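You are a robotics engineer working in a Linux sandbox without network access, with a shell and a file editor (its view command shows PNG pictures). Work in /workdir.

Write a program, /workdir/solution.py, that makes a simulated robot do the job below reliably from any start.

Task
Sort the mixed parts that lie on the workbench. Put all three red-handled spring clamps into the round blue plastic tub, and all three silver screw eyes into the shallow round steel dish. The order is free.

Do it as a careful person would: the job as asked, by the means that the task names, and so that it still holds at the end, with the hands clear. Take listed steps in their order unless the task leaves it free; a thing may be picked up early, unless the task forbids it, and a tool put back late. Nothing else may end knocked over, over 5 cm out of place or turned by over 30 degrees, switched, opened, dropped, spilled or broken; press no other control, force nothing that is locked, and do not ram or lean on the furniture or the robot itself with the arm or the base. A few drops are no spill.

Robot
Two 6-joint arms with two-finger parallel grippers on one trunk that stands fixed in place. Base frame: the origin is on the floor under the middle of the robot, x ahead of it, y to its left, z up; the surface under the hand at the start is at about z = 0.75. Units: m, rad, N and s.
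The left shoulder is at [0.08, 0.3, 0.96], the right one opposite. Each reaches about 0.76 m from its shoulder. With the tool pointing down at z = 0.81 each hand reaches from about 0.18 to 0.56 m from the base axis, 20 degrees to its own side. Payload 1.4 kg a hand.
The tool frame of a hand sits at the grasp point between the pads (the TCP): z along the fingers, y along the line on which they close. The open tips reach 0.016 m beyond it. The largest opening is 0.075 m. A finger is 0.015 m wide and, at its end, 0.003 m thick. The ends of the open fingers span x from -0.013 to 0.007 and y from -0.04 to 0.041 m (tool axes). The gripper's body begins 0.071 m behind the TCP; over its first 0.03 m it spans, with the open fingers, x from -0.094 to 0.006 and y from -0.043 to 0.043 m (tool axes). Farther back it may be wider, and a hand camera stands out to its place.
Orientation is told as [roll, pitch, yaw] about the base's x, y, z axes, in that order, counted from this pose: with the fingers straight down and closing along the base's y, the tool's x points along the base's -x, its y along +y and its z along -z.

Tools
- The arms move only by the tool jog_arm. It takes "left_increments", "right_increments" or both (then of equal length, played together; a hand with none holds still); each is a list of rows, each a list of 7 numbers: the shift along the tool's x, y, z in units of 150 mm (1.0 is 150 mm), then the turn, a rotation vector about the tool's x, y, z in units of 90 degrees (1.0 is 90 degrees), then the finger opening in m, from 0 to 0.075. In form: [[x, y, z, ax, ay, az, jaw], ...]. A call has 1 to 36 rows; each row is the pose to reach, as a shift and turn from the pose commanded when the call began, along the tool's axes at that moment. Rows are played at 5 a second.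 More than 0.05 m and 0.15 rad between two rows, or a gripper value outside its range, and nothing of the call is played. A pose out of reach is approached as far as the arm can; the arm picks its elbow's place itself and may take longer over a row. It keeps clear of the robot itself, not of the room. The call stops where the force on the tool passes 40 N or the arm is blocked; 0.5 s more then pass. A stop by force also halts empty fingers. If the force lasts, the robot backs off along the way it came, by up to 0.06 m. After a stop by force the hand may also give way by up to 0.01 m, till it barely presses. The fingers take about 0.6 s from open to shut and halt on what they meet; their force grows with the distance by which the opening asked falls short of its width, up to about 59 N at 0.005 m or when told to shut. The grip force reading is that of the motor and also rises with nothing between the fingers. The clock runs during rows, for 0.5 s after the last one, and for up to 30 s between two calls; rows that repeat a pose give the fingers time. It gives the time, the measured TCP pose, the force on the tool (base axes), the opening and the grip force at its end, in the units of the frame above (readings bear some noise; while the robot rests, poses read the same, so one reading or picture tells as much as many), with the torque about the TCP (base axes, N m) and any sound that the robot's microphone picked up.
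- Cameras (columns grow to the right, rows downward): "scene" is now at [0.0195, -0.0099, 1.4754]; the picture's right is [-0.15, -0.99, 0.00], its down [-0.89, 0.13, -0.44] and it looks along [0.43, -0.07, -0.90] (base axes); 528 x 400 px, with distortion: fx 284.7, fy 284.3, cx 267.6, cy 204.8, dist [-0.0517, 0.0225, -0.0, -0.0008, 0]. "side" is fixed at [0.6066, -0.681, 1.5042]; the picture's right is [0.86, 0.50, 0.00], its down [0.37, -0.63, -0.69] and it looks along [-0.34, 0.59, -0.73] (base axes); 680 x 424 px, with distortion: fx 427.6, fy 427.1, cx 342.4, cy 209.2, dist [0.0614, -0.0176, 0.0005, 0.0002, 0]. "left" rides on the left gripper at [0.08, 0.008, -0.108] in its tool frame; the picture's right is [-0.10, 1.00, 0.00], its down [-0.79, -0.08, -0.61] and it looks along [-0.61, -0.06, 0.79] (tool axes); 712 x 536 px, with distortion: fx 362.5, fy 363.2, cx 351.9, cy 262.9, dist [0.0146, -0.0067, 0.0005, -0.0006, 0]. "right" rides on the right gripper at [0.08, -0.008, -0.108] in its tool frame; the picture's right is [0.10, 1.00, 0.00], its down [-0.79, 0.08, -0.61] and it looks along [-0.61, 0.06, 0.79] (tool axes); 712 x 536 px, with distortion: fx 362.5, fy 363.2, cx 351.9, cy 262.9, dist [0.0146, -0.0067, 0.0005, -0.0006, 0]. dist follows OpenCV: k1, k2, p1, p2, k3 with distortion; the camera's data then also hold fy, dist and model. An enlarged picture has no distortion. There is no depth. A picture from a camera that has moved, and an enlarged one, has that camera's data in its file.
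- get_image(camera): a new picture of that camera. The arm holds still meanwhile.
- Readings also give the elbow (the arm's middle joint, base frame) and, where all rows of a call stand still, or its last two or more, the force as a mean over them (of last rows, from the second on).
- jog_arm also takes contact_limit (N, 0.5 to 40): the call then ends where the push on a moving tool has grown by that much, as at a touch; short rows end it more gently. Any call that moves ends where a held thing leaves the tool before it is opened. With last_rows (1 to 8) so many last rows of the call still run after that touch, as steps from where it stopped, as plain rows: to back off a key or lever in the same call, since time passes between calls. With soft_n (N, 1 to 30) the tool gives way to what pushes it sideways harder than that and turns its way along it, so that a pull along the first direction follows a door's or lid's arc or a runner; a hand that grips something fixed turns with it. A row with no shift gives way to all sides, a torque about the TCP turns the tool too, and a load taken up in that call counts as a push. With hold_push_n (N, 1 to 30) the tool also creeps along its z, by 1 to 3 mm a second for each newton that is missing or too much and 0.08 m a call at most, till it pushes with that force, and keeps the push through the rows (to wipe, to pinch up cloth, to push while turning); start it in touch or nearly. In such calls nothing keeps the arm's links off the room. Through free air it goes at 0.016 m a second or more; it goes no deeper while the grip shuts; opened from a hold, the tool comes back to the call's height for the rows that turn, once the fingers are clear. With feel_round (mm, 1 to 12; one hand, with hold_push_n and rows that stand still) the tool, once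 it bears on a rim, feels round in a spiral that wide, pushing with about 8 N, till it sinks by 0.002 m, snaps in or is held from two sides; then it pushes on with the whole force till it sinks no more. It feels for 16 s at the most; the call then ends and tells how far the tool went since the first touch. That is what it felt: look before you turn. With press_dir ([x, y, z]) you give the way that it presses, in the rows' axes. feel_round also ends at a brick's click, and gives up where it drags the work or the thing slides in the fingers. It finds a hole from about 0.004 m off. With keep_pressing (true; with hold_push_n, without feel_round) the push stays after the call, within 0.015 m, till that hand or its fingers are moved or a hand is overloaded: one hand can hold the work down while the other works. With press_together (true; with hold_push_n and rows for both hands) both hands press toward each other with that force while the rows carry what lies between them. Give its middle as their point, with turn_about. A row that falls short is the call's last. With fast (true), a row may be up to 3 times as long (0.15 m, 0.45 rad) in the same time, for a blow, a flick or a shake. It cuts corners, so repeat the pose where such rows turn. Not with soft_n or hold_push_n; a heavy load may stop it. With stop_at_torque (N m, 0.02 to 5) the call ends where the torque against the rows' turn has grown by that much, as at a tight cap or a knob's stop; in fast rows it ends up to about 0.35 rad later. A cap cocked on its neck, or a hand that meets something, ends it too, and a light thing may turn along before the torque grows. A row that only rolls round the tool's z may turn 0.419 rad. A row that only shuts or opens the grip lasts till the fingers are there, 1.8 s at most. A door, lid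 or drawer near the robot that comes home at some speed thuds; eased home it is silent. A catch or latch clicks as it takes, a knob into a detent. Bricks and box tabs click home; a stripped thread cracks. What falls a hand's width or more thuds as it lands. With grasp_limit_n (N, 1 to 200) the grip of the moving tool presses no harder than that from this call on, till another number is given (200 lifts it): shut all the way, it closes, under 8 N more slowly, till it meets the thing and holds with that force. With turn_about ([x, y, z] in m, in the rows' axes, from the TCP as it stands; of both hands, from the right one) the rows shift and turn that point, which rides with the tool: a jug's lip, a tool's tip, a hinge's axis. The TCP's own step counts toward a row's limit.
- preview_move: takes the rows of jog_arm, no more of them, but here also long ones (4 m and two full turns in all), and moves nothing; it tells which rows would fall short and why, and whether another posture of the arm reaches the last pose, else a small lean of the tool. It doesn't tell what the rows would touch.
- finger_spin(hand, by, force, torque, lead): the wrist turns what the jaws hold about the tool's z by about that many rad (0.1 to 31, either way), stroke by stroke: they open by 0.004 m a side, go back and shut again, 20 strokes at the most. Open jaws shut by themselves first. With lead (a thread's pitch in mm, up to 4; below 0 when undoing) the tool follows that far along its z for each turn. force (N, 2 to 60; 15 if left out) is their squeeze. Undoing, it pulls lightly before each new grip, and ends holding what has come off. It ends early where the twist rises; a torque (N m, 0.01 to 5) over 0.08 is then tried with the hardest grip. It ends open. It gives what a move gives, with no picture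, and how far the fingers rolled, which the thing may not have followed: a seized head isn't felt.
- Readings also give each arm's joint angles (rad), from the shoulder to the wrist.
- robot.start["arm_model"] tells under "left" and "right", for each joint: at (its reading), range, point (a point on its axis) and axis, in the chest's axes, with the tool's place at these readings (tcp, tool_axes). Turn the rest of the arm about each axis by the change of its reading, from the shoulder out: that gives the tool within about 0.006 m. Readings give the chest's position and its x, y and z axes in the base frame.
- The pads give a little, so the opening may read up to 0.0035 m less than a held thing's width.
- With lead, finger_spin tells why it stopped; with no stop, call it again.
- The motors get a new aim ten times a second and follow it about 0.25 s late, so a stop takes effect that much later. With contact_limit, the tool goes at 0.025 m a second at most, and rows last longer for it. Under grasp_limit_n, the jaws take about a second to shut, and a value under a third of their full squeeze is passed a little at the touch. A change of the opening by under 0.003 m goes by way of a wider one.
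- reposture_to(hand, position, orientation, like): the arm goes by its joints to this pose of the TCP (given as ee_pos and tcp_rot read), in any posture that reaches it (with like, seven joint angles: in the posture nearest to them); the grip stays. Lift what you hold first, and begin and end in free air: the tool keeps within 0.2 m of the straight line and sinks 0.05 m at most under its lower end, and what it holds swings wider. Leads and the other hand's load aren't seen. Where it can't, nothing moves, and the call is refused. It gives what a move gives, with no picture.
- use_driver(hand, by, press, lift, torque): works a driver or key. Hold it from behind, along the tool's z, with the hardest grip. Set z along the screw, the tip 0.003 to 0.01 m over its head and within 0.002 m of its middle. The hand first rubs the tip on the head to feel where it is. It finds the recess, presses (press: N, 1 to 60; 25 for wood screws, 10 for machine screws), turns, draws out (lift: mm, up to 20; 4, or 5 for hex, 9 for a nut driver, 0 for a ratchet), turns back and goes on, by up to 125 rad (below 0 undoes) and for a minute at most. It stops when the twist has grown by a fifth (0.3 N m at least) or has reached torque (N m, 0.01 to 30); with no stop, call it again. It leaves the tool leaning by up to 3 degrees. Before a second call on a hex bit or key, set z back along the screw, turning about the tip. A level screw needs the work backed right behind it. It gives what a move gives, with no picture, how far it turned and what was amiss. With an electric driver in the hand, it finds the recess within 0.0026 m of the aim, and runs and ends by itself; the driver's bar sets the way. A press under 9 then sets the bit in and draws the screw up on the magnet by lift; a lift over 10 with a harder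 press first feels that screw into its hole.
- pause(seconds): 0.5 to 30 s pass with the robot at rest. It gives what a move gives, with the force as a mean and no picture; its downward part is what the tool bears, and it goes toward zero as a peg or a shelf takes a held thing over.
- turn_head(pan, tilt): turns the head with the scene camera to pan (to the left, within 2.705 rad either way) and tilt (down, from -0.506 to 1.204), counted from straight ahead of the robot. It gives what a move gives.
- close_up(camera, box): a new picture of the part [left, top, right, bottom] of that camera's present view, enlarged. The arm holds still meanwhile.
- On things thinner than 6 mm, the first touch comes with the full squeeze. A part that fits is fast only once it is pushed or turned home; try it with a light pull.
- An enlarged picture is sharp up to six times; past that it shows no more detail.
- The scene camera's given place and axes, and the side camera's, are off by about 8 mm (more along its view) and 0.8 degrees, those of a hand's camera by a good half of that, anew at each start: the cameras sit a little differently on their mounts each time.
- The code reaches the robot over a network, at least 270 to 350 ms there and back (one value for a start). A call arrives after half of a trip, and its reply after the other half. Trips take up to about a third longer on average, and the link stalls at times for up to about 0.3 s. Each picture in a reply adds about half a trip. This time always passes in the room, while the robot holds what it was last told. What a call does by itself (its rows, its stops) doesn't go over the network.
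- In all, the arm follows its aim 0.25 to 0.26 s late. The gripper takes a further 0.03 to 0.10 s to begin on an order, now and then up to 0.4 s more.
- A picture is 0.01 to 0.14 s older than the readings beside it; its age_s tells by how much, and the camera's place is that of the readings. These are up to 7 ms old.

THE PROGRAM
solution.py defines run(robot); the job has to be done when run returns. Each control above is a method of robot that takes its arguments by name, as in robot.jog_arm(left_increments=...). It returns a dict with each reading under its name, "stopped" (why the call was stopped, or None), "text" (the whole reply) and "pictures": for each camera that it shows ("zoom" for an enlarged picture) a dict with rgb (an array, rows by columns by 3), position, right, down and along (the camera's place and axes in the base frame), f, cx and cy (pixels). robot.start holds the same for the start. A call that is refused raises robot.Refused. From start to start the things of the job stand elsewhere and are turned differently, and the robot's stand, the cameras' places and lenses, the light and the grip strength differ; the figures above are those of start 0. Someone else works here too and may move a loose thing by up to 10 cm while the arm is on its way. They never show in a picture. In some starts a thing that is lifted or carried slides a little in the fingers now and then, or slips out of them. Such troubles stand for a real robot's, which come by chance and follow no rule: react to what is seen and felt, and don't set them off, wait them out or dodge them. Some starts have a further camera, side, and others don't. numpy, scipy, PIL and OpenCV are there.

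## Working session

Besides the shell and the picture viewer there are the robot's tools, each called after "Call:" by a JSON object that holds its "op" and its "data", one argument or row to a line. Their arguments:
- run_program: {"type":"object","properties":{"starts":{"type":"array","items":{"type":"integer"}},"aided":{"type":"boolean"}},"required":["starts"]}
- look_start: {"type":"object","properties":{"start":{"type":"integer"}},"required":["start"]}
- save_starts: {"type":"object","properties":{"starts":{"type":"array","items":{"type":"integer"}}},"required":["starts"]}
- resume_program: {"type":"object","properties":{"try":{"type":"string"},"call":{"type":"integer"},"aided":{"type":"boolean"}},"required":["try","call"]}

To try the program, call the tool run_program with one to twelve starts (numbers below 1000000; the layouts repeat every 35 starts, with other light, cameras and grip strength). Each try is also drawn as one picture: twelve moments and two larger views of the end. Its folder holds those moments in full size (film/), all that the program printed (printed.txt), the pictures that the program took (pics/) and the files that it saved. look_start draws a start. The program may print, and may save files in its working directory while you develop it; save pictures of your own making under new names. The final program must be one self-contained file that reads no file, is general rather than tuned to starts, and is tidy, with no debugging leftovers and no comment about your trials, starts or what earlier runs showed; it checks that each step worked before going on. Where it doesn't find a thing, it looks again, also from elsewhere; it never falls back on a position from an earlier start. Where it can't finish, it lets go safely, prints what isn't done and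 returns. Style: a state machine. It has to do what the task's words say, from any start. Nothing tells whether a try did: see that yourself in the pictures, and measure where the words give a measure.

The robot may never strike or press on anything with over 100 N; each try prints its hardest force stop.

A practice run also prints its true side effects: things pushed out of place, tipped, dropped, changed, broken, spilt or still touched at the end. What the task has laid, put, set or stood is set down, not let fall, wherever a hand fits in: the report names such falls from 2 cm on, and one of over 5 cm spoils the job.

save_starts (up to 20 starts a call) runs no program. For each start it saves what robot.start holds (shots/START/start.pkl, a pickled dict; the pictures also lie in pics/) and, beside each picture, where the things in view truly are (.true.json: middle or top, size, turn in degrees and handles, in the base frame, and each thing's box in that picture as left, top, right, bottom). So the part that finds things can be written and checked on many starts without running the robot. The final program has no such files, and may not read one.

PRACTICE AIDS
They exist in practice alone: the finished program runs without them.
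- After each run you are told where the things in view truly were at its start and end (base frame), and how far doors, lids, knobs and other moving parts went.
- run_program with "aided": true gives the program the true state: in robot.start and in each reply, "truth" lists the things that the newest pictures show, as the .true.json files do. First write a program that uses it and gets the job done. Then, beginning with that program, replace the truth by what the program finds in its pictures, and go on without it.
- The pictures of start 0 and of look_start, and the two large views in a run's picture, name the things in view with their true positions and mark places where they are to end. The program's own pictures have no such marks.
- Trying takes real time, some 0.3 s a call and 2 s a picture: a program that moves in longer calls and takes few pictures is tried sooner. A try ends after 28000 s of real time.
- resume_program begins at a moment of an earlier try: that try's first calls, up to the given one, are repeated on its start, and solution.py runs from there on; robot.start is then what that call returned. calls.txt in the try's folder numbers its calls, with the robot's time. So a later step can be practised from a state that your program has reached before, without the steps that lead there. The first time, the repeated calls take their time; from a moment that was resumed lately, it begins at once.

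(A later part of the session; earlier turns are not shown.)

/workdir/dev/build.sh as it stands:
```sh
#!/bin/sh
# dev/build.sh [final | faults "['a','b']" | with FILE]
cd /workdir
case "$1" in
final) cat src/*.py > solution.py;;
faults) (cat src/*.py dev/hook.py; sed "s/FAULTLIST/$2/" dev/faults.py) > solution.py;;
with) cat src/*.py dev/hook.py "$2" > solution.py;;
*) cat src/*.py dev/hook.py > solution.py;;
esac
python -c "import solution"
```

```bash
cd /workdir && cat src/70_states.py
```

```text
# ----------------------------------------------------------------------------------------------
# The state machine
# ----------------------------------------------------------------------------------------------

class State(enum.Enum):
    SURVEY = enum.auto()        # map the bench with the head camera
    CHOOSE = enum.auto()        # pick the next part, the arm and the grasp
    SEARCH = enum.auto()        # look for what is missing with a hand camera
    APPROACH = enum.auto()      # go over the part and find it again
    DESCEND = enum.auto()       # come down until the fingertips stand astride it
    GRIP = enum.auto()          # shut the fingers and lift
    CARRY = enum.auto()         # go over the vessel and find it again
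    RELOCATE = enum.auto()      # stand back and find the vessel with the head camera
    SET_ASIDE = enum.auto()     # go over a free place on the bench instead
    ENTER = enum.auto()         # come down to the vessel's mouth, watching that it stays put
    LOWER = enum.auto()         # set the part down
    LET_GO = enum.auto()        # open the fingers and draw back
    RECOVER = enum.auto()       # get clear after a move that was stopped or refused
    FINISH = enum.auto()        # clear the hands and report
    DONE = enum.auto()


class Sorter:
    """Each state is a method of the same name that returns the next state."""

    MOST_STEPS = 1000
    MOST_SURVEYS = 30
    MOST_SETBACKS = 5           # with a part that stays in one place
    MOST_REPEATS = 4            # of steps within one try

    def __init__(self, robot):
        self.robot = robot
        self.arms = [Arm(robot, "right"), Arm(robot, "left")]
        self.arm = self.arms[0]     # the one at work
        robot.turn_head(pan=0, tilt=1.05)
        self.head = Camera(robot.get_image(camera="scene")["pictures"]["scene"])
        self.scene = self.grasp = self.release = None
        self.sorted = dict.fromkeys(KINDS, 0)
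        self.setbacks = []          # the parts as they lay when a try on them failed
        self.lookouts = None        # places still to be searched
        self.surveys = self.alignments = self.repeats = 0

    def run(self):
        state = State.SURVEY
        for _ in range(self.MOST_STEPS):
            if state is State.DONE:
                break
            try:
                state = getattr(self, state.name.lower())()
            except Exception as trouble:    # a stop, a refused call or anything unforeseen
                print(f"Trouble in {state.name}: {trouble}")
                self.repeats += 1
                state = State.RECOVER if self.repeats <= 4 * self.MOST_REPEATS else State.DONE
        self.report()

    # -- helpers -------------------------------------------------------------------------------

    def setback(self, reason):
        """Ends a try whose hand is empty."""
        print(f"{self.grasp.part.kind.name}: {reason}")
        self.setbacks.append(self.grasp.part)
        self.grasp = self.lookouts = None
        return State.SURVEY

    def setbacks_with(self, part):
        return sum(other.kind is part.kind and distance(other.xy, part.xy) < 0.035
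                   for other in self.setbacks)

    def may_repeat(self):
        self.repeats += 1
        return self.repeats <= self.MOST_REPEATS

    def candidates(self):
        """The sure parts, and doubtful ones for as many as are still missing."""
        found = []
        for kind in KINDS:
            parts = [part for part in self.scene.parts if part.kind is kind
                     and self.setbacks_with(part) < (self.MOST_SETBACKS
                                                     if part.score > kind.scores[1] else 2)]
            parts.sort(key=lambda part: -part.score)
            found += [part for rank, part in enumerate(parts) if part.score > kind.scores[1]
                      or rank < PARTS_OF_A_KIND - self.sorted[kind]]
        return found

    def top_view(self):
        """The bench from above, joined from three enlarged pictures of the head camera."""
        tiles = []
        for y in (-0.42, -0.06, 0.3):
            near, far = self.head.pixels([(x, y, BENCH_Z) for x in WORK_AREA[0]])
            half = self.head.size / self.head.size[1] * (near[1] - far[1]) / 2
            frame = np.clip([(near + far) / 2 - half, (near + far) / 2 + half], 0, self.head.size)
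            reply = self.robot.close_up(camera="scene", box=frame.astype(int).ravel().tolist())
            tiles.append({**reply["pictures"]["zoom"], "position": self.head.origin})
        return View(joined_picture(tiles))

    def align_map(self, offset):
        """Takes in that a hand's camera sees a thing this far from where the map has it."""
        self.scene.shift(offset)
        if not self.repeats:
            self.alignments += 1
            self.head.origin[:2] += offset / self.alignments

    def bring_out(self, arm):
        if arm is not self.arm:
            self.arm.park()
        self.arm = arm
        arm.unpark()

    def travel(self, goal):
        """Crosses the bench above everything low, with a detour if the post is in the way."""
        arm = self.arm
        poses = np.vstack([arm.aim, path([arm.aim, goal], 0.02)])
        room = np.minimum(self.scene.room(poses, hand_cloud(arm.opening)),
                          self.scene.wrist_room(arm, poses))
        if room.min() < min(0.015, room[0] - 0.002, room[-1] - 0.002):
            arm.move(arm.standby, goal)
        else:
            arm.move(goal)

    def find_again(self, view, part, reach):
        """The parts of its kind around where the part was, the likeliest to be it first."""
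        if TUB in self.scene.vessels:
            view = view.without(TUB.outline(self.scene.vessels[TUB]))
        parts = find_parts(view, part.kind, around(part.xy, reach + 0.055), part.z)
        return sorted((seen for seen in parts if distance(seen.xy, part.xy) < reach),
                      key=lambda seen: distance(seen.xy, part.xy) - 0.08 * seen.score
                      + 0.03 * abs(wrap(seen.yaw - part.yaw)))

    def track(self, reach):
        """Takes a fresh look at the part about to be gripped; tells whether it is there."""
        seen = track_part(self.arm.look(), self.grasp.part, reach)
        if seen:
            self.grasp = replace(self.grasp, part=seen)
        return seen is not None

    def look_past_load(self):
        view = self.arm.look()
        return view.without(carried(self.grasp.load, self.arm.pose), 12)

    def report(self):
        for kind, count in self.sorted.items():
            if count < PARTS_OF_A_KIND:
                print(f"Not done: set down {count} of the {PARTS_OF_A_KIND} {kind.name}s "
                      f"in the {kind.vessel.name}")
            else:
                print(f"Done: the {kind.name}s are in the {kind.vessel.name}")

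    # -- states --------------------------------------------------------------------------------

    def survey(self):
        self.surveys += 1
        if self.surveys > self.MOST_SURVEYS:
            return State.FINISH
        for arm in self.arms:
            arm.park()
        self.scene = Scene(self.top_view(), self.scene.vessels if self.scene else {})
        self.repeats = 0
        return State.CHOOSE

    def choose(self):
        plans = []
        parts = [part for part in self.candidates() if part.kind.vessel in self.scene.vessels]
        for part in sorted(parts, key=lambda part: (self.setbacks_with(part), part.xy[0])):
            setbacks = self.setbacks_with(part)
            for arm in self.arms:
                if distance(part.xy, arm.kinematics.base) > 0.68:
                    continue
                grasp = plan_grasp(self.scene, arm, part, setbacks)
                if grasp:
                    release = plan_into_vessel(self.scene, grasp, self.sorted[part.kind])
                    plans.append((grasp.cost + setbacks + (release.cost if release else 8), grasp))
            if any(cost < 3.5 for cost, _ in plans):
                break
        if not plans:
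            done = min(self.sorted.values()) >= PARTS_OF_A_KIND
            return State.FINISH if done else State.SEARCH
        self.grasp = min(plans, key=lambda plan: plan[0])[1]
        return State.APPROACH

    def search(self):
        scene = self.scene
        if self.lookouts is None:
            behind = [xy + (vessel.radius + 0.025) * heading(np.arctan2(xy[1], xy[0]))
                      for vessel, xy in scene.vessels.items()]
            self.lookouts = behind + [np.array([0.45, y]) for y in (-0.42, -0.18, 0.1, 0.38)]
        if not self.lookouts:
            return State.FINISH
        xy = self.lookouts.pop(0)
        for arm in sorted(self.arms, key=lambda arm: distance(xy, arm.kinematics.base)):
            pose = plan_lookout(scene, arm, xy)
            if pose is not None:
                self.bring_out(arm)
                arm.opening = FULLY_OPEN
                self.travel(pose)
                view, area = arm.look(), around(xy, 0.2)
                scene.find_vessels(view, area)
                seen = [part for part in scene.find_loose_parts(view, area)
                        if part.score > part.kind.scores[1]]
                scene.parts = seen + [part for part in scene.parts if not any(
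                    distance(part.xy, other.xy) < 0.035 for other in seen)]
                break
        return State.CHOOSE

    def approach(self):
        scene, arm, part = self.scene, self.grasp.arm, self.grasp.part
        self.bring_out(arm)
        if not arm.can_follow(self.grasp.look, self.grasp.pose):
            return self.setback("the arm can't take the planned pose")
        arm.opening = FULLY_OPEN
        self.travel(self.grasp.look)
        view = arm.look()
        seen = self.find_again(view, part, 0.075)
        if not seen or seen[0].score < part.kind.scores[1] - 0.1:
            return self.setback("it isn't where it was seen")
        offset = seen[0].xy - part.xy
        lies_alike = abs(np.sin(seen[0].yaw - part.yaw)) < 0.4
        if not (self.setbacks_with(part) or (lies_alike and np.linalg.norm(offset) < 0.045)):
            return self.setback("it seems to have been moved")
        if lies_alike:
            self.align_map(offset)
        scene.find_vessels(view, around(part.xy, NEARBY))
        scene.parts = seen + [other for other in scene.parts if other.kind is not part.kind
                              or distance(other.xy, seen[0].xy) > 0.05]
        grasp = plan_grasp(scene, arm, seen[0], self.setbacks_with(part), near=arm.aim)
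        if grasp is None:
            return self.setback("there is no room to take it")
        self.grasp = grasp
        change = np.abs(grasp.look - arm.aim)
        if (change[:3].max() > 0.05 or change[3:].max() > 0.35) and self.may_repeat():
            return State.APPROACH
        return State.DESCEND

    def descend(self):
        arm = self.arm
        arm.opening = self.grasp.opening
        arm.move(self.grasp.look)
        moved = self.scene.find_vessels(arm.look(), around(self.grasp.part.xy, NEARBY))
        if moved > 0.015 and self.may_repeat():
            return State.APPROACH
        arm.move(raised(self.grasp.pose, HOVER), step=0.01)
        if not self.track(0.021) and not self.setbacks_with(self.grasp.part):
            return self.setback("it isn't where it was a moment ago")
        miss = with_z(self.grasp.pose - arm.pose, 0)
        for attempt in range(4):
            if attempt:
                # The joints' friction holds the hand back, so freeing the tips takes a high lift.
                arm.move(raised(arm.aim, 2 * HOVER), raised(arm.aim, 1.3 * HOVER), step=0.015)
            arm.move(arm.aim + miss, step=0.004)
            error = arm.touch_down(self.grasp.pose[2])
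            if abs(error) > 0.02:
                return self.setback("the fingertips didn't find the surface")
            arm.correct_height(error)
            self.track(0.012)
            miss = with_z(self.grasp.pose - arm.pose, 0)
            ahead, aside = np.abs(turned(miss[:2], -arm.pose[3])) - 0.0007 * attempt
            if abs(miss[3]) > 0.4:
                return self.setback("it doesn't lie as it was seen to")
            if ahead < self.grasp.hold.leeway and aside < min(0.006, 0.25 * arm.opening):
                return State.GRIP
        return self.setback("the fingers didn't come to stand astride it")

    def grip(self):
        arm, grasp, hold = self.arm, self.grasp, self.grasp.hold
        if grasp.stance[2] and arm.opening > hold.openings[-1]:
            # On a leaning hand the lower fingertip rises as the fingers close.
            arm.set_fingers(hold.openings[-1])
            arm.touch_down(arm.pose[2])
        arm.set_fingers(0)
        if not hold.widths[0] < arm.width < hold.widths[1]:
            if arm.holds:
                arm.set_fingers(grasp.opening)
            return self.setback("the fingers didn't get a good hold")
        top = grasp.look
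        if self.scene.lookup(self.scene.to_edge, top[:2]) < 0.05:
            top[:2] = arm.aim[:2]
        arm.move(raised(arm.aim, HOVER), top, step=0.02)
        self.repeats = 0
        return State.CARRY if arm.holds else self.setback("it slipped out while being lifted")

    def carry(self):
        scene, arm, kind = self.scene, self.arm, self.grasp.part.kind
        release = plan_into_vessel(scene, self.grasp, self.sorted[kind])
        if release is None:
            return State.SET_ASIDE
        self.travel(release.look)
        if not arm.holds:
            return self.setback("it slipped out while being carried")
        expected = scene.vessels[kind.vessel]
        centre = find_vessel(self.look_past_load(), kind.vessel, around(expected, 0.12))
        if centre is None or distance(centre[:2], expected) > 0.07:
            print(f"The {kind.vessel.name} isn't where it was seen")
            return State.RELOCATE if self.may_repeat() else State.SET_ASIDE
        scene.vessels[kind.vessel] = centre[:2]
        if distance(centre[:2], expected) > 0.035:
            return State.CARRY if self.may_repeat() else State.SET_ASIDE
        arm.correct_height(centre[2] - kind.vessel.edge_z)
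        self.release = plan_into_vessel(scene, self.grasp, self.sorted[kind])
        return State.ENTER if self.release else State.SET_ASIDE

    def relocate(self):
        self.travel(self.arm.standby)
        self.scene.find_vessels(self.top_view(), WORK_AREA)
        return State.CARRY

    def set_aside(self):
        self.release = plan_onto_bench(self.scene, self.grasp) or Release(None, self.grasp.pose, 0)
        self.setbacks.append(self.grasp.part)
        self.travel(self.release.look)
        self.arm.move(raised(self.release.pose, 0.05), step=0.01)
        return State.LOWER

    def enter(self):
        arm, pose, vessel = self.arm, self.release.pose, self.release.vessel
        expected = self.scene.vessels[vessel]
        gate = raised(pose, 0.045)
        if vessel is TUB:
            load = carried(self.grasp.load, pose).mean(0)
            gate[:3] = *(pose[:2] + expected - load[:2]), TUB.rim_z - 0.006
        centre = None
        for stop in (with_z(gate, TRAVEL_Z), gate):
            arm.move(stop, step=0.008)
            if stop is gate and arm.deflected:
                raise Stopped(f"the part or the hand met the {vessel.name}")
            seen = fit_rim(self.look_past_load(), vessel, expected)
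            if seen is not None and distance(seen[:2], expected) < 0.01:
                centre, expected = seen, seen[:2]
            elif centre is None or not self.repeats:
                print(f"The {vessel.name} isn't where it was a moment ago")
                arm.rise()
                return State.CARRY if self.may_repeat() else State.SET_ASIDE
        shift = centre[:2] - self.scene.vessels[vessel]
        if vessel is TUB:
            shift -= 0.006 * heading(pose[3])   # the fingers need more room ahead as they open
        self.release = replace(self.release, pose=pose + np.r_[shift, 0, 0, 0, 0])
        arm.correct_height(centre[2] - vessel.edge_z)
        return State.LOWER

    def lower(self):
        arm, pose = self.arm, self.release.pose
        if self.release.vessel is TUB:
            arm.sink_to(raised(pose, 0.014))
            if arm.deflected:
                raise Stopped("the part or the hand met the tub")
            arm.sink_to(pose)
        else:
            arm.sink_to(raised(pose, 0.02))
            arm.touch_down(self.release.floor_z)
        if not arm.holds:
            return self.setback("it slipped out while being lowered")
        if arm.pose[2] > self.release.floor_z + 0.047:
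            raise Stopped("something is in the way")
        return State.LET_GO

    def let_go(self):
        arm, kind, vessel = self.arm, self.grasp.part.kind, self.release.vessel
        arm.set_fingers(max(self.grasp.hold.openings[-1], arm.width + 0.009) + 0.002 * self.repeats)
        arm.rise()
        arm.set_fingers(0)
        if arm.holds:
            print(f"{kind.name}: it stayed between the fingers")
            return State.CARRY if self.may_repeat() else State.SET_ASIDE
        if vessel:
            arm.set_fingers(FULLY_OPEN)
            centre = find_vessel(arm.look(), vessel, around(self.release.pose[:2], 0.05))
            if centre is None:
                return self.setback(f"the {vessel.name} isn't seen where it was let go")
            self.sorted[kind] += 1
            print(f"{kind.name} {self.sorted[kind]} is in the {vessel.name}")
        self.grasp = self.lookouts = None
        return State.SURVEY

    def recover(self):
        arm = self.arm
        if arm.holds and self.repeats > 2 * self.MOST_REPEATS:
            arm.touch_down(BENCH_Z)
            arm.set_fingers(self.grasp.opening)
        arm.rise()
        if arm.holds:
            return State.SET_ASIDE      # it may have shifted in the fingers, so it is taken anew
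        return self.setback("the try was broken off") if self.grasp else State.SURVEY

    def finish(self):
        for arm in self.arms:
            arm.park()
        return State.DONE


def run(robot):
    Sorter(robot).run()
```

```bash
cd /workdir && cat src/40_arm.py src/50_scene.py
```

```text
# ----------------------------------------------------------------------------------------------
# The arms. A pose is (x, y, z, yaw, tilt, lean) of the point between the fingertips: tilt swings
# the tips forward along the hand's heading, and lean swings them sideways.
# ----------------------------------------------------------------------------------------------

TOOL_DOWN = np.diag([-1.0, 1.0, -1.0])
TIP_BEYOND_TCP = 0.016
TIP_CORNER = 0.006      # the fingers end in a corner that lies this far along the tool's x
FULLY_OPEN = 0.075


def tool_axes(poses):
    angles = np.asarray(poses)[..., [3, 5, 4]] * [1, 1, -1]
    return Rotation.from_euler("ZXY", angles).as_matrix() @ TOOL_DOWN


def pose_of(tcp, axes):
    yaw, lean, pitch = Rotation.from_matrix(axes @ TOOL_DOWN).as_euler("ZXY")
    return np.r_[tcp + TIP_BEYOND_TCP * axes[:, 2], yaw, -pitch, lean]


def tcp_of(pose):
    return pose[:3] - TIP_BEYOND_TCP * tool_axes(pose)[:, 2]


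def raised(poses, height):
    return poses + np.array([0, 0, height, 0, 0, 0])


def with_z(poses, z):
    return poses * (1, 1, 0, 1, 1, 1) + (0, 0, z, 0, 0, 0)


def drawn_back(poses, z):
    """The poses moved back along the fingers until the tips are at height z."""
    along = tool_axes(poses)[..., 2]
    shift = along * (z - poses[..., 2:3]) / along[..., 2:]
    return poses + np.concatenate([shift, 0 * shift], axis=-1)


def path(waypoints, step, turn=0.12):
    """Poses after the first waypoint, no farther apart than the step and the turn."""
    poses = []
    for start, end in zip(waypoints, waypoints[1:]):
        change = end - start
        count = max(np.linalg.norm(change[:3]) / step, np.abs(change[3:]).sum() / turn, 1)
        poses.extend(np.linspace(start, end, int(np.ceil(count)) + 1)[1:])
    return np.array(poses)


def box(*choices):
    """Rows with all combinations of the choices."""
    return np.array(list(itertools.product(*choices)))


def hand_bodies(opening):
    """Convex pieces of the gripper and its camera, in tool axes from the fingertips."""
    sections = [(0, -0.003, 0.003), (-0.024, -0.022, 0.009), (-0.059, -0.050, 0.024),
                (-0.068, -0.090, 0.024), (-0.079, -0.090, 0.024)]
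    bodies = []
    for side in (1, -1):
        levels = [box((TIP_CORNER, rear), side * (opening / 2 + np.array([0, thickness])), [z])
                  for z, rear, thickness in sections]
        bodies += [np.vstack(pair) for pair in zip(levels, levels[1:])]
    return bodies + [box((0.008, -0.094), (-0.034, 0.034), (-0.07, -0.084)),
                     box((0.008, -0.094), (-0.044, 0.044), (-0.084, -0.12)),
                     box((-0.01, -0.078), (-0.034, 0.034), (-0.12, -0.19)),
                     box((0.068, 0.104), (-0.022, 0.022), (-0.118, -0.15))]


@functools.cache
def hand_cloud(opening):
    """Points all over the hand, in tool axes from the fingertips."""
    points = np.vstack([polyline(pair, 0.009) for body in hand_bodies(opening)
                        for pair in itertools.combinations(body, 2)])
    corners = np.vstack(hand_bodies(opening))
    cells = np.round(points / np.where(points[:, 2:] > -0.03, 0.005, 0.018))
    return np.unique(np.vstack([corners, points[np.unique(cells, axis=0, return_index=True)[1]]]),
                     axis=0)


def carried(cloud, poses):
    """Points given in tool axes from the fingertips, in the base frame for each pose."""
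    return poses[..., None, :3] + cloud @ np.swapaxes(tool_axes(poses), -1, -2)


class Kinematics:
    def __init__(self, start, hand):
        model = start["arm_model"][hand]
        real = np.linalg.norm(model["axis"], axis=1) > 0.5
        chest, origin = np.array(start["chest axes"]), np.array(start["chest position"])
        self.rest = np.array(model["at"])[real]
        self.limits = np.array(model["range"])[real] + [0.06, -0.06]
        self.limits[-1] += [0.15, -0.15]
        self.points = np.array(model["point"])[real] @ chest + origin
        self.axes = np.array(model["axis"])[real] @ chest
        self.tool = (np.array(model["tool_axes"]) @ chest).T
        self.tip = np.array(model["tcp"]) @ chest + origin + TIP_BEYOND_TCP * self.tool[:, 2]
        self.base = self.points[0, :2]

    def bearing(self, xy):
        """The direction in which the arm points to reach xy."""
        offset = xy - self.base
        return np.arctan2(offset[..., 1], offset[..., 0])

    def forward(self, angles):
        turn, shift = np.tile(np.eye(3), (len(angles), 1, 1)), 0
        pivots, axes = [], []
        for point, axis, change in zip(self.points, self.axes, (angles - self.rest).T):
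            pivots.append(turn @ point + shift)
            axes.append(turn @ axis)
            turn = turn @ rotation(change[:, None] * axis)
            shift = pivots[-1] - turn @ point
        return turn @ self.tip + shift, turn @ self.tool, np.stack(pivots, 1), np.stack(axes, 1)

    def reaches(self, poses):
        """Which of the poses the arm can take with some joint travel to spare."""
        angles = np.tile(self.rest, (len(poses), 1))
        angles[:, 0] = self.bearing(poses[:, :2])
        angles[:, -1] = angles[:, 0] - poses[:, 3]
        wanted = tool_axes(poses)
        for _ in range(20):
            angles = np.clip(angles, *self.limits.T)
            tip, tool, pivots, axes = self.forward(angles)
            error = np.c_[poses[:, :3] - tip, 0.2 * rotation_vector(wanted @ tool.swapaxes(1, 2))]
            slopes = np.concatenate([np.cross(axes, tip[:, None] - pivots), 0.2 * axes], axis=2)
            change = np.linalg.solve(slopes @ slopes.swapaxes(1, 2) + 1e-4 * np.eye(6),
                                     slopes @ error[..., None])[..., 0]
            angles = angles + change / np.maximum(1, np.abs(change).max(1, keepdims=True) / 0.4)
        return np.linalg.norm(error, axis=1) < 0.001


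class Stopped(Exception):
    """A move ended short of its goal."""


class Arm:
    """One arm with its gripper and camera. `pose` is measured and `aim` is commanded."""

    def __init__(self, robot, hand):
        self.robot, self.hand = robot, hand
        side = 1 if hand == "left" else -1
        self.parking = np.array([0.13, 0.55 * side, 0.98, 1.3 * side, 0, 0])
        self.home = np.array([0.32, 0.30 * side, 0.94, 0, 0.1, 0])
        self.standby = np.array([0.39, 0.32 * side, 0.89, 0, 0.1, 0])   # over the bench
        self.parked = False
        self.kinematics = Kinematics(robot.start, hand)
        self.height_error = 0.0     # by how much the readings lie above the bench's frame
        self.opening = FULLY_OPEN
        self.read(robot.start)
        self.aim = self.pose
        view = View(robot.start["pictures"][hand])
        self.mount = CameraMount(view, self.pose)
        self.mount.learn(view, self.pose, self.width)

    @property
    def holds(self):
        return self.opening == 0 and self.width > 0.0012

    @property
    def deflected(self):
        """Whether the hand bears on something, which shows first as a give of the wrist."""
        return abs(self.pose[4] - self.aim[4]) > 0.045

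    def read(self, reply):
        axes = Rotation.from_euler("xyz", reply[f"{self.hand}_tcp_rot"]).as_matrix() @ TOOL_DOWN
        pose = pose_of(np.array(reply[f"{self.hand}_ee_pos"]), axes)
        self.pose = raised(pose, -self.height_error)
        self.width = reply[f"{self.hand}_gripper_width"]

    def correct_height(self, error):
        """Takes in that something of known height was met this much higher than expected."""
        self.height_error += error
        self.pose, self.aim = raised(self.pose, -error), raised(self.aim, -error)

    def rows(self, poses):
        axes, tcp = tool_axes(self.aim), tcp_of(self.aim)
        rows = [[*(tcp_of(pose) - tcp) @ axes / 0.15,
                 *rotation_vector(axes.T @ tool_axes(pose)) / (np.pi / 2), self.opening]
                for pose in poses]
        return {f"{self.hand}_increments": np.array(rows).tolist()}

    def can_follow(self, *waypoints):
        rows = self.rows(path([self.aim, *waypoints], 0.06, 0.5))
        return f"{self.hand} hand would fall short" not in self.robot.preview_move(**rows)

    def jog(self, poses, **options):
        reply = self.robot.jog_arm(**self.rows(poses), **options)
        self.read(reply)
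        # A call that is cut short leaves the robot's own aim about where the hand has got to.
        cut_short = reply["stopped"] or any("out of reach" in key for key in reply)
        self.aim = self.pose if cut_short else poses[-1]
        if reply["stopped"]:
            raise Stopped(reply["stopped"].split(";")[0])

    def move(self, *waypoints, step=0.03):
        poses = path([self.aim, *waypoints], step)
        for first in range(0, len(poses), 30):
            piece = poses[first:first + 30]
            self.jog(piece)
            miss = np.abs(self.pose - piece[-1])
            if miss[:3].max() > 0.03 or miss[3:].max() > 0.15:
                raise Stopped("the hand fell short of its goal")

    def sink_to(self, goal):
        """Comes down slowly, allowing for the lag that the last descent has shown."""
        aim = goal + self.aim - self.pose
        self.move(with_z(aim, (2 * self.aim[2] + aim[2]) / 3), aim, step=0.006)

    def touch_down(self, z):
        """Lets the hand sink until it bears on something; tells how far above z that is."""
        rows = int(np.clip((self.pose[2] - z + 0.025) / 0.003, 6, 30))
        self.jog([self.aim] * rows, hold_push_n=4, press_dir=(-tool_axes(self.aim)[2]).tolist())
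        self.aim = with_z(self.aim, self.pose[2] - 0.01)    # the soft joints give by about this
        return self.pose[2] - z

    def set_fingers(self, opening):
        self.opening = opening
        self.jog([self.aim] * 2)

    def rise(self):
        if self.aim[2] < TRAVEL_Z - 0.005:
            self.move(raised(self.aim, 0.005), with_z(self.aim, TRAVEL_Z + 0.005), step=0.02)

    def park(self):
        """Takes the arm out of the head camera's view."""
        if not self.parked:
            self.rise()
            self.move(self.home)
            self.swing_to(self.parking)
            self.parked = True

    def unpark(self):
        if self.parked:
            self.parked = False
            self.swing_to(self.home)

    def swing_to(self, pose):
        """Goes by the joints, which is only for free air."""
        angles = Rotation.from_matrix(tool_axes(pose) @ TOOL_DOWN).as_euler("xyz")
        tcp = tcp_of(raised(pose, self.height_error))
        reply = self.robot.reposture_to(hand=self.hand, position=tcp.tolist(),
                                        orientation=angles.tolist())
        self.read(reply)
        self.aim = self.pose if reply["stopped"] else pose

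    def look(self):
        """A picture from the hand's camera, with the hand itself marked as hidden."""
        view = View(self.robot.get_image(camera=self.hand)["pictures"][self.hand])
        view.origin[2] -= self.height_error
        self.pose = self.mount.hand_pose(view)
        if self.width > 0.03:
            self.mount.learn(view, self.pose, self.width)
        self.mount.correct(view, self.pose)
        for body in hand_bodies(self.width)[:-1]:
            view = view.without(carried(body, self.pose), 2)
        return view


# ----------------------------------------------------------------------------------------------
# What is known of the bench, and where the hand has room
# ----------------------------------------------------------------------------------------------

MAP_STEP = 0.003
POST_SIDE_Y = -0.3      # fixtures to the right of this may be tall; trays and foam are low


def signed_distances(mask):
    if not mask.any():
        return np.ones(mask.shape)
    return (ndimage.distance_transform_edt(~mask) - ndimage.distance_transform_edt(mask)) * MAP_STEP


def gap_to_block(side, above):
    """Distance to a block from a point that lies this far beside it and above it."""
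    return np.where((side > 0) & (above > 0), np.hypot(side, above), np.maximum(side, above))


class Scene:
    """The vessels, the loose parts and the fixtures, mapped from the head camera's top view."""

    def __init__(self, view, vessels):
        self.vessels = dict(vessels)
        self.corner = np.array([span[0] for span in WORK_AREA])
        self.find_vessels(view, WORK_AREA)
        self.map_fixtures(view)
        self.parts = self.find_loose_parts(view, WORK_AREA)

    def find_vessels(self, view, area):
        """Puts the vessels that the view shows in the area on the map; tells how far they moved."""
        moves = [0.0]
        for vessel in (TUB, DISH):
            centre = find_vessel(view, vessel, area)
            if centre is not None and not (vessel is DISH and self.shows_tub(view, centre)):
                xy = view.followed(centre, vessel.edge_z)
                moves.append(distance(xy, self.vessels.get(vessel, xy)))
                self.vessels[vessel] = xy
        return max(moves)

    def shows_tub(self, view, point):
        """Whether the tub's mouth, which can pass for a dish behind it, is in line with a point."""
        return (TUB in self.vessels
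                and distance(view.followed(point, TUB.edge_z), self.vessels[TUB]) < 0.07)

    def map_fixtures(self, view):
        cells = grid(WORK_AREA, MAP_STEP)
        for vessel, xy in self.vessels.items():
            view = view.without(vessel.outline(xy), 8)
        warmth = view.sample(view.warmth, at_height(cells, BENCH_Z))
        yellowness = view.sample(cv2.blur(view.yellowness, (5, 5)), at_height(cells, FOAM_Z))

        wood = ndimage.binary_opening(warmth > 0.35, disc(3))
        front_rows = ndimage.grey_opening(np.where(wood.any(0), wood.argmax(0), len(wood)), 71)
        depth = (np.arange(len(wood))[:, None] - front_rows) * MAP_STEP     # from the front edge
        grey = ndimage.binary_opening((warmth < 0.27) & (depth >= 0), disc(3))
        post_side = cells[..., 1] < POST_SIDE_Y
        at_the_back = (cells[..., 0] > WORK_AREA[0][1] - 0.05) | (post_side & (depth > 0.2))
        fixtures = ndimage.binary_propagation(grey & at_the_back, mask=grey)
        # The post mirrors the wood, so all that lies a little behind its foot is taken for tall.
        tall = np.cumsum(fixtures & post_side, axis=0).astype(bool).cumsum(0) * MAP_STEP > 0.035

        yellow = yellowness > np.nanmedian(yellowness[wood & (depth < 0.2)]) + 0.14
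        foam = np.uint8(ndimage.binary_opening(yellow & wood & (depth > 0.2), disc(5)))
        if foam.any():
            cv2.fillConvexPoly(foam, cv2.convexHull(cv2.findNonZero(foam)), 1)

        self.to_foam = signed_distances(foam > 0)
        self.to_fixtures = signed_distances(fixtures)
        self.to_tall = signed_distances(tall)
        self.to_edge = signed_distances(depth < 0)

    def lookup(self, layer, xy):
        cell = np.round((xy - self.corner) / MAP_STEP).astype(int)
        return layer[np.clip(cell[..., 0], 0, layer.shape[0] - 1),
                     np.clip(cell[..., 1], 0, layer.shape[1] - 1)]

    def find_loose_parts(self, view, area):
        """All parts in the area that aren't in their own vessel, each on what it lies on."""
        def at_level(part, z):
            return replace(part, xy=view.followed(at_height(part.xy, part.z), z), z=z)

        parts = []
        for kind in KINDS:
            if kind.vessel in self.vessels:
                view = view.without(kind.vessel.outline(self.vessels[kind.vessel]), 3)
            for part in find_parts(view, kind, area):
                in_dish, on_foam = at_level(part, DISH.floor_z), at_level(part, FOAM_Z)
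                if DISH in self.vessels and distance(in_dish.xy, self.vessels[DISH]) < 0.06:
                    parts.append(in_dish)
                elif self.lookup(self.to_foam, on_foam.xy) < -0.005:
                    parts.append(on_foam)
                elif min(self.lookup(self.to_fixtures, part.xy),
                         self.lookup(self.to_edge, part.xy)) > -0.003:
                    parts.append(part)
        return parts

    def shift(self, offset):
        """Moves the whole map, to bring it in line with what a hand's camera sees."""
        self.corner = self.corner + offset
        self.vessels = {vessel: xy + offset for vessel, xy in self.vessels.items()}
        self.parts = [replace(part, xy=part.xy + offset) for part in self.parts]

    def vessel_at(self, xy):
        return next((vessel for vessel, centre in self.vessels.items()
                     if distance(xy, centre) < vessel.floor_radius + 0.004), None)

    def room(self, poses, cloud, floor_z=BENCH_Z, inside=None):
        """For each pose, the least gap between the cloud's points and anything but parts."""
        points = carried(cloud, poses)
        xy, z = points[..., :2], points[..., 2]
        from_tips = np.linalg.norm(cloud, axis=1)
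        gaps = [np.where(from_tips > 0.07, z - floor_z, 1),
                gap_to_block(xy[..., 0] - 0.155, z - 0.865),    # the robot's own body
                self.lookup(self.to_tall, xy) - 0.01]
        if floor_z < FOAM_Z:
            gaps.append(gap_to_block(self.lookup(np.minimum(self.to_foam, self.to_fixtures), xy),
                                     z - FOAM_Z))
        for vessel, centre in self.vessels.items():
            radius = distance(xy, centre)
            side = radius - vessel.radius
            if vessel is inside:
                wall = np.interp(z, (vessel.floor_z, vessel.rim_z),
                                 (vessel.floor_radius, vessel.mouth_radius))
                side = np.where(side > 0.025, side, wall - radius)
            gaps.append(gap_to_block(side, z - vessel.rim_z))
        # The hand's true direction is a few degrees off, which counts more away from the tips.
        return (np.min(gaps, axis=0) - 0.04 * from_tips).min(-1)

    def wrist_room(self, arm, poses):
        """The gap between tall fixtures and the wrist's motor, which juts out from the arm."""
        wrist = carried(np.array([[-0.044, 0, -0.18]]), poses)[..., 0, :2]
        motor = wrist + 0.08 * heading(arm.kinematics.bearing(wrist))
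        return self.lookup(self.to_tall, motor) - 0.05

    def room_by_parts(self, poses, cloud):
        """For each pose, the least gap between the cloud's low points and any loose part."""
        if not self.parts:
            return np.ones(len(poses))
        tree = cKDTree(np.vstack([part.points for part in self.parts]))
        gaps, _ = tree.query(carried(cloud[cloud[:, 2] > -0.04], poses), distance_upper_bound=0.03)
        return np.minimum(gaps.min(-1), 0.03) - 0.003
```

```bash
cd /workdir; ls runs | tail -30
```

```text
017_start80
017_start82
017_start84
017_start86
017_start87
017_start89
018_start20
018_start21
018_start22
018_start23
018_start24
018_start25
018_start26
018_start27
018_start28
018_start29
018_start30
018_start31
019_start22
019_start24
019_start26
019_start27
020_start23
020_start25
020_start28
020_start31
021_start57
021_start61
021_start62
021_start65
```

```bash
cd /workdir && dev/build.sh final && cat src/*.py | cmp - solution.py && echo same && cp -r src dev/src_run022
```

```text
same
```

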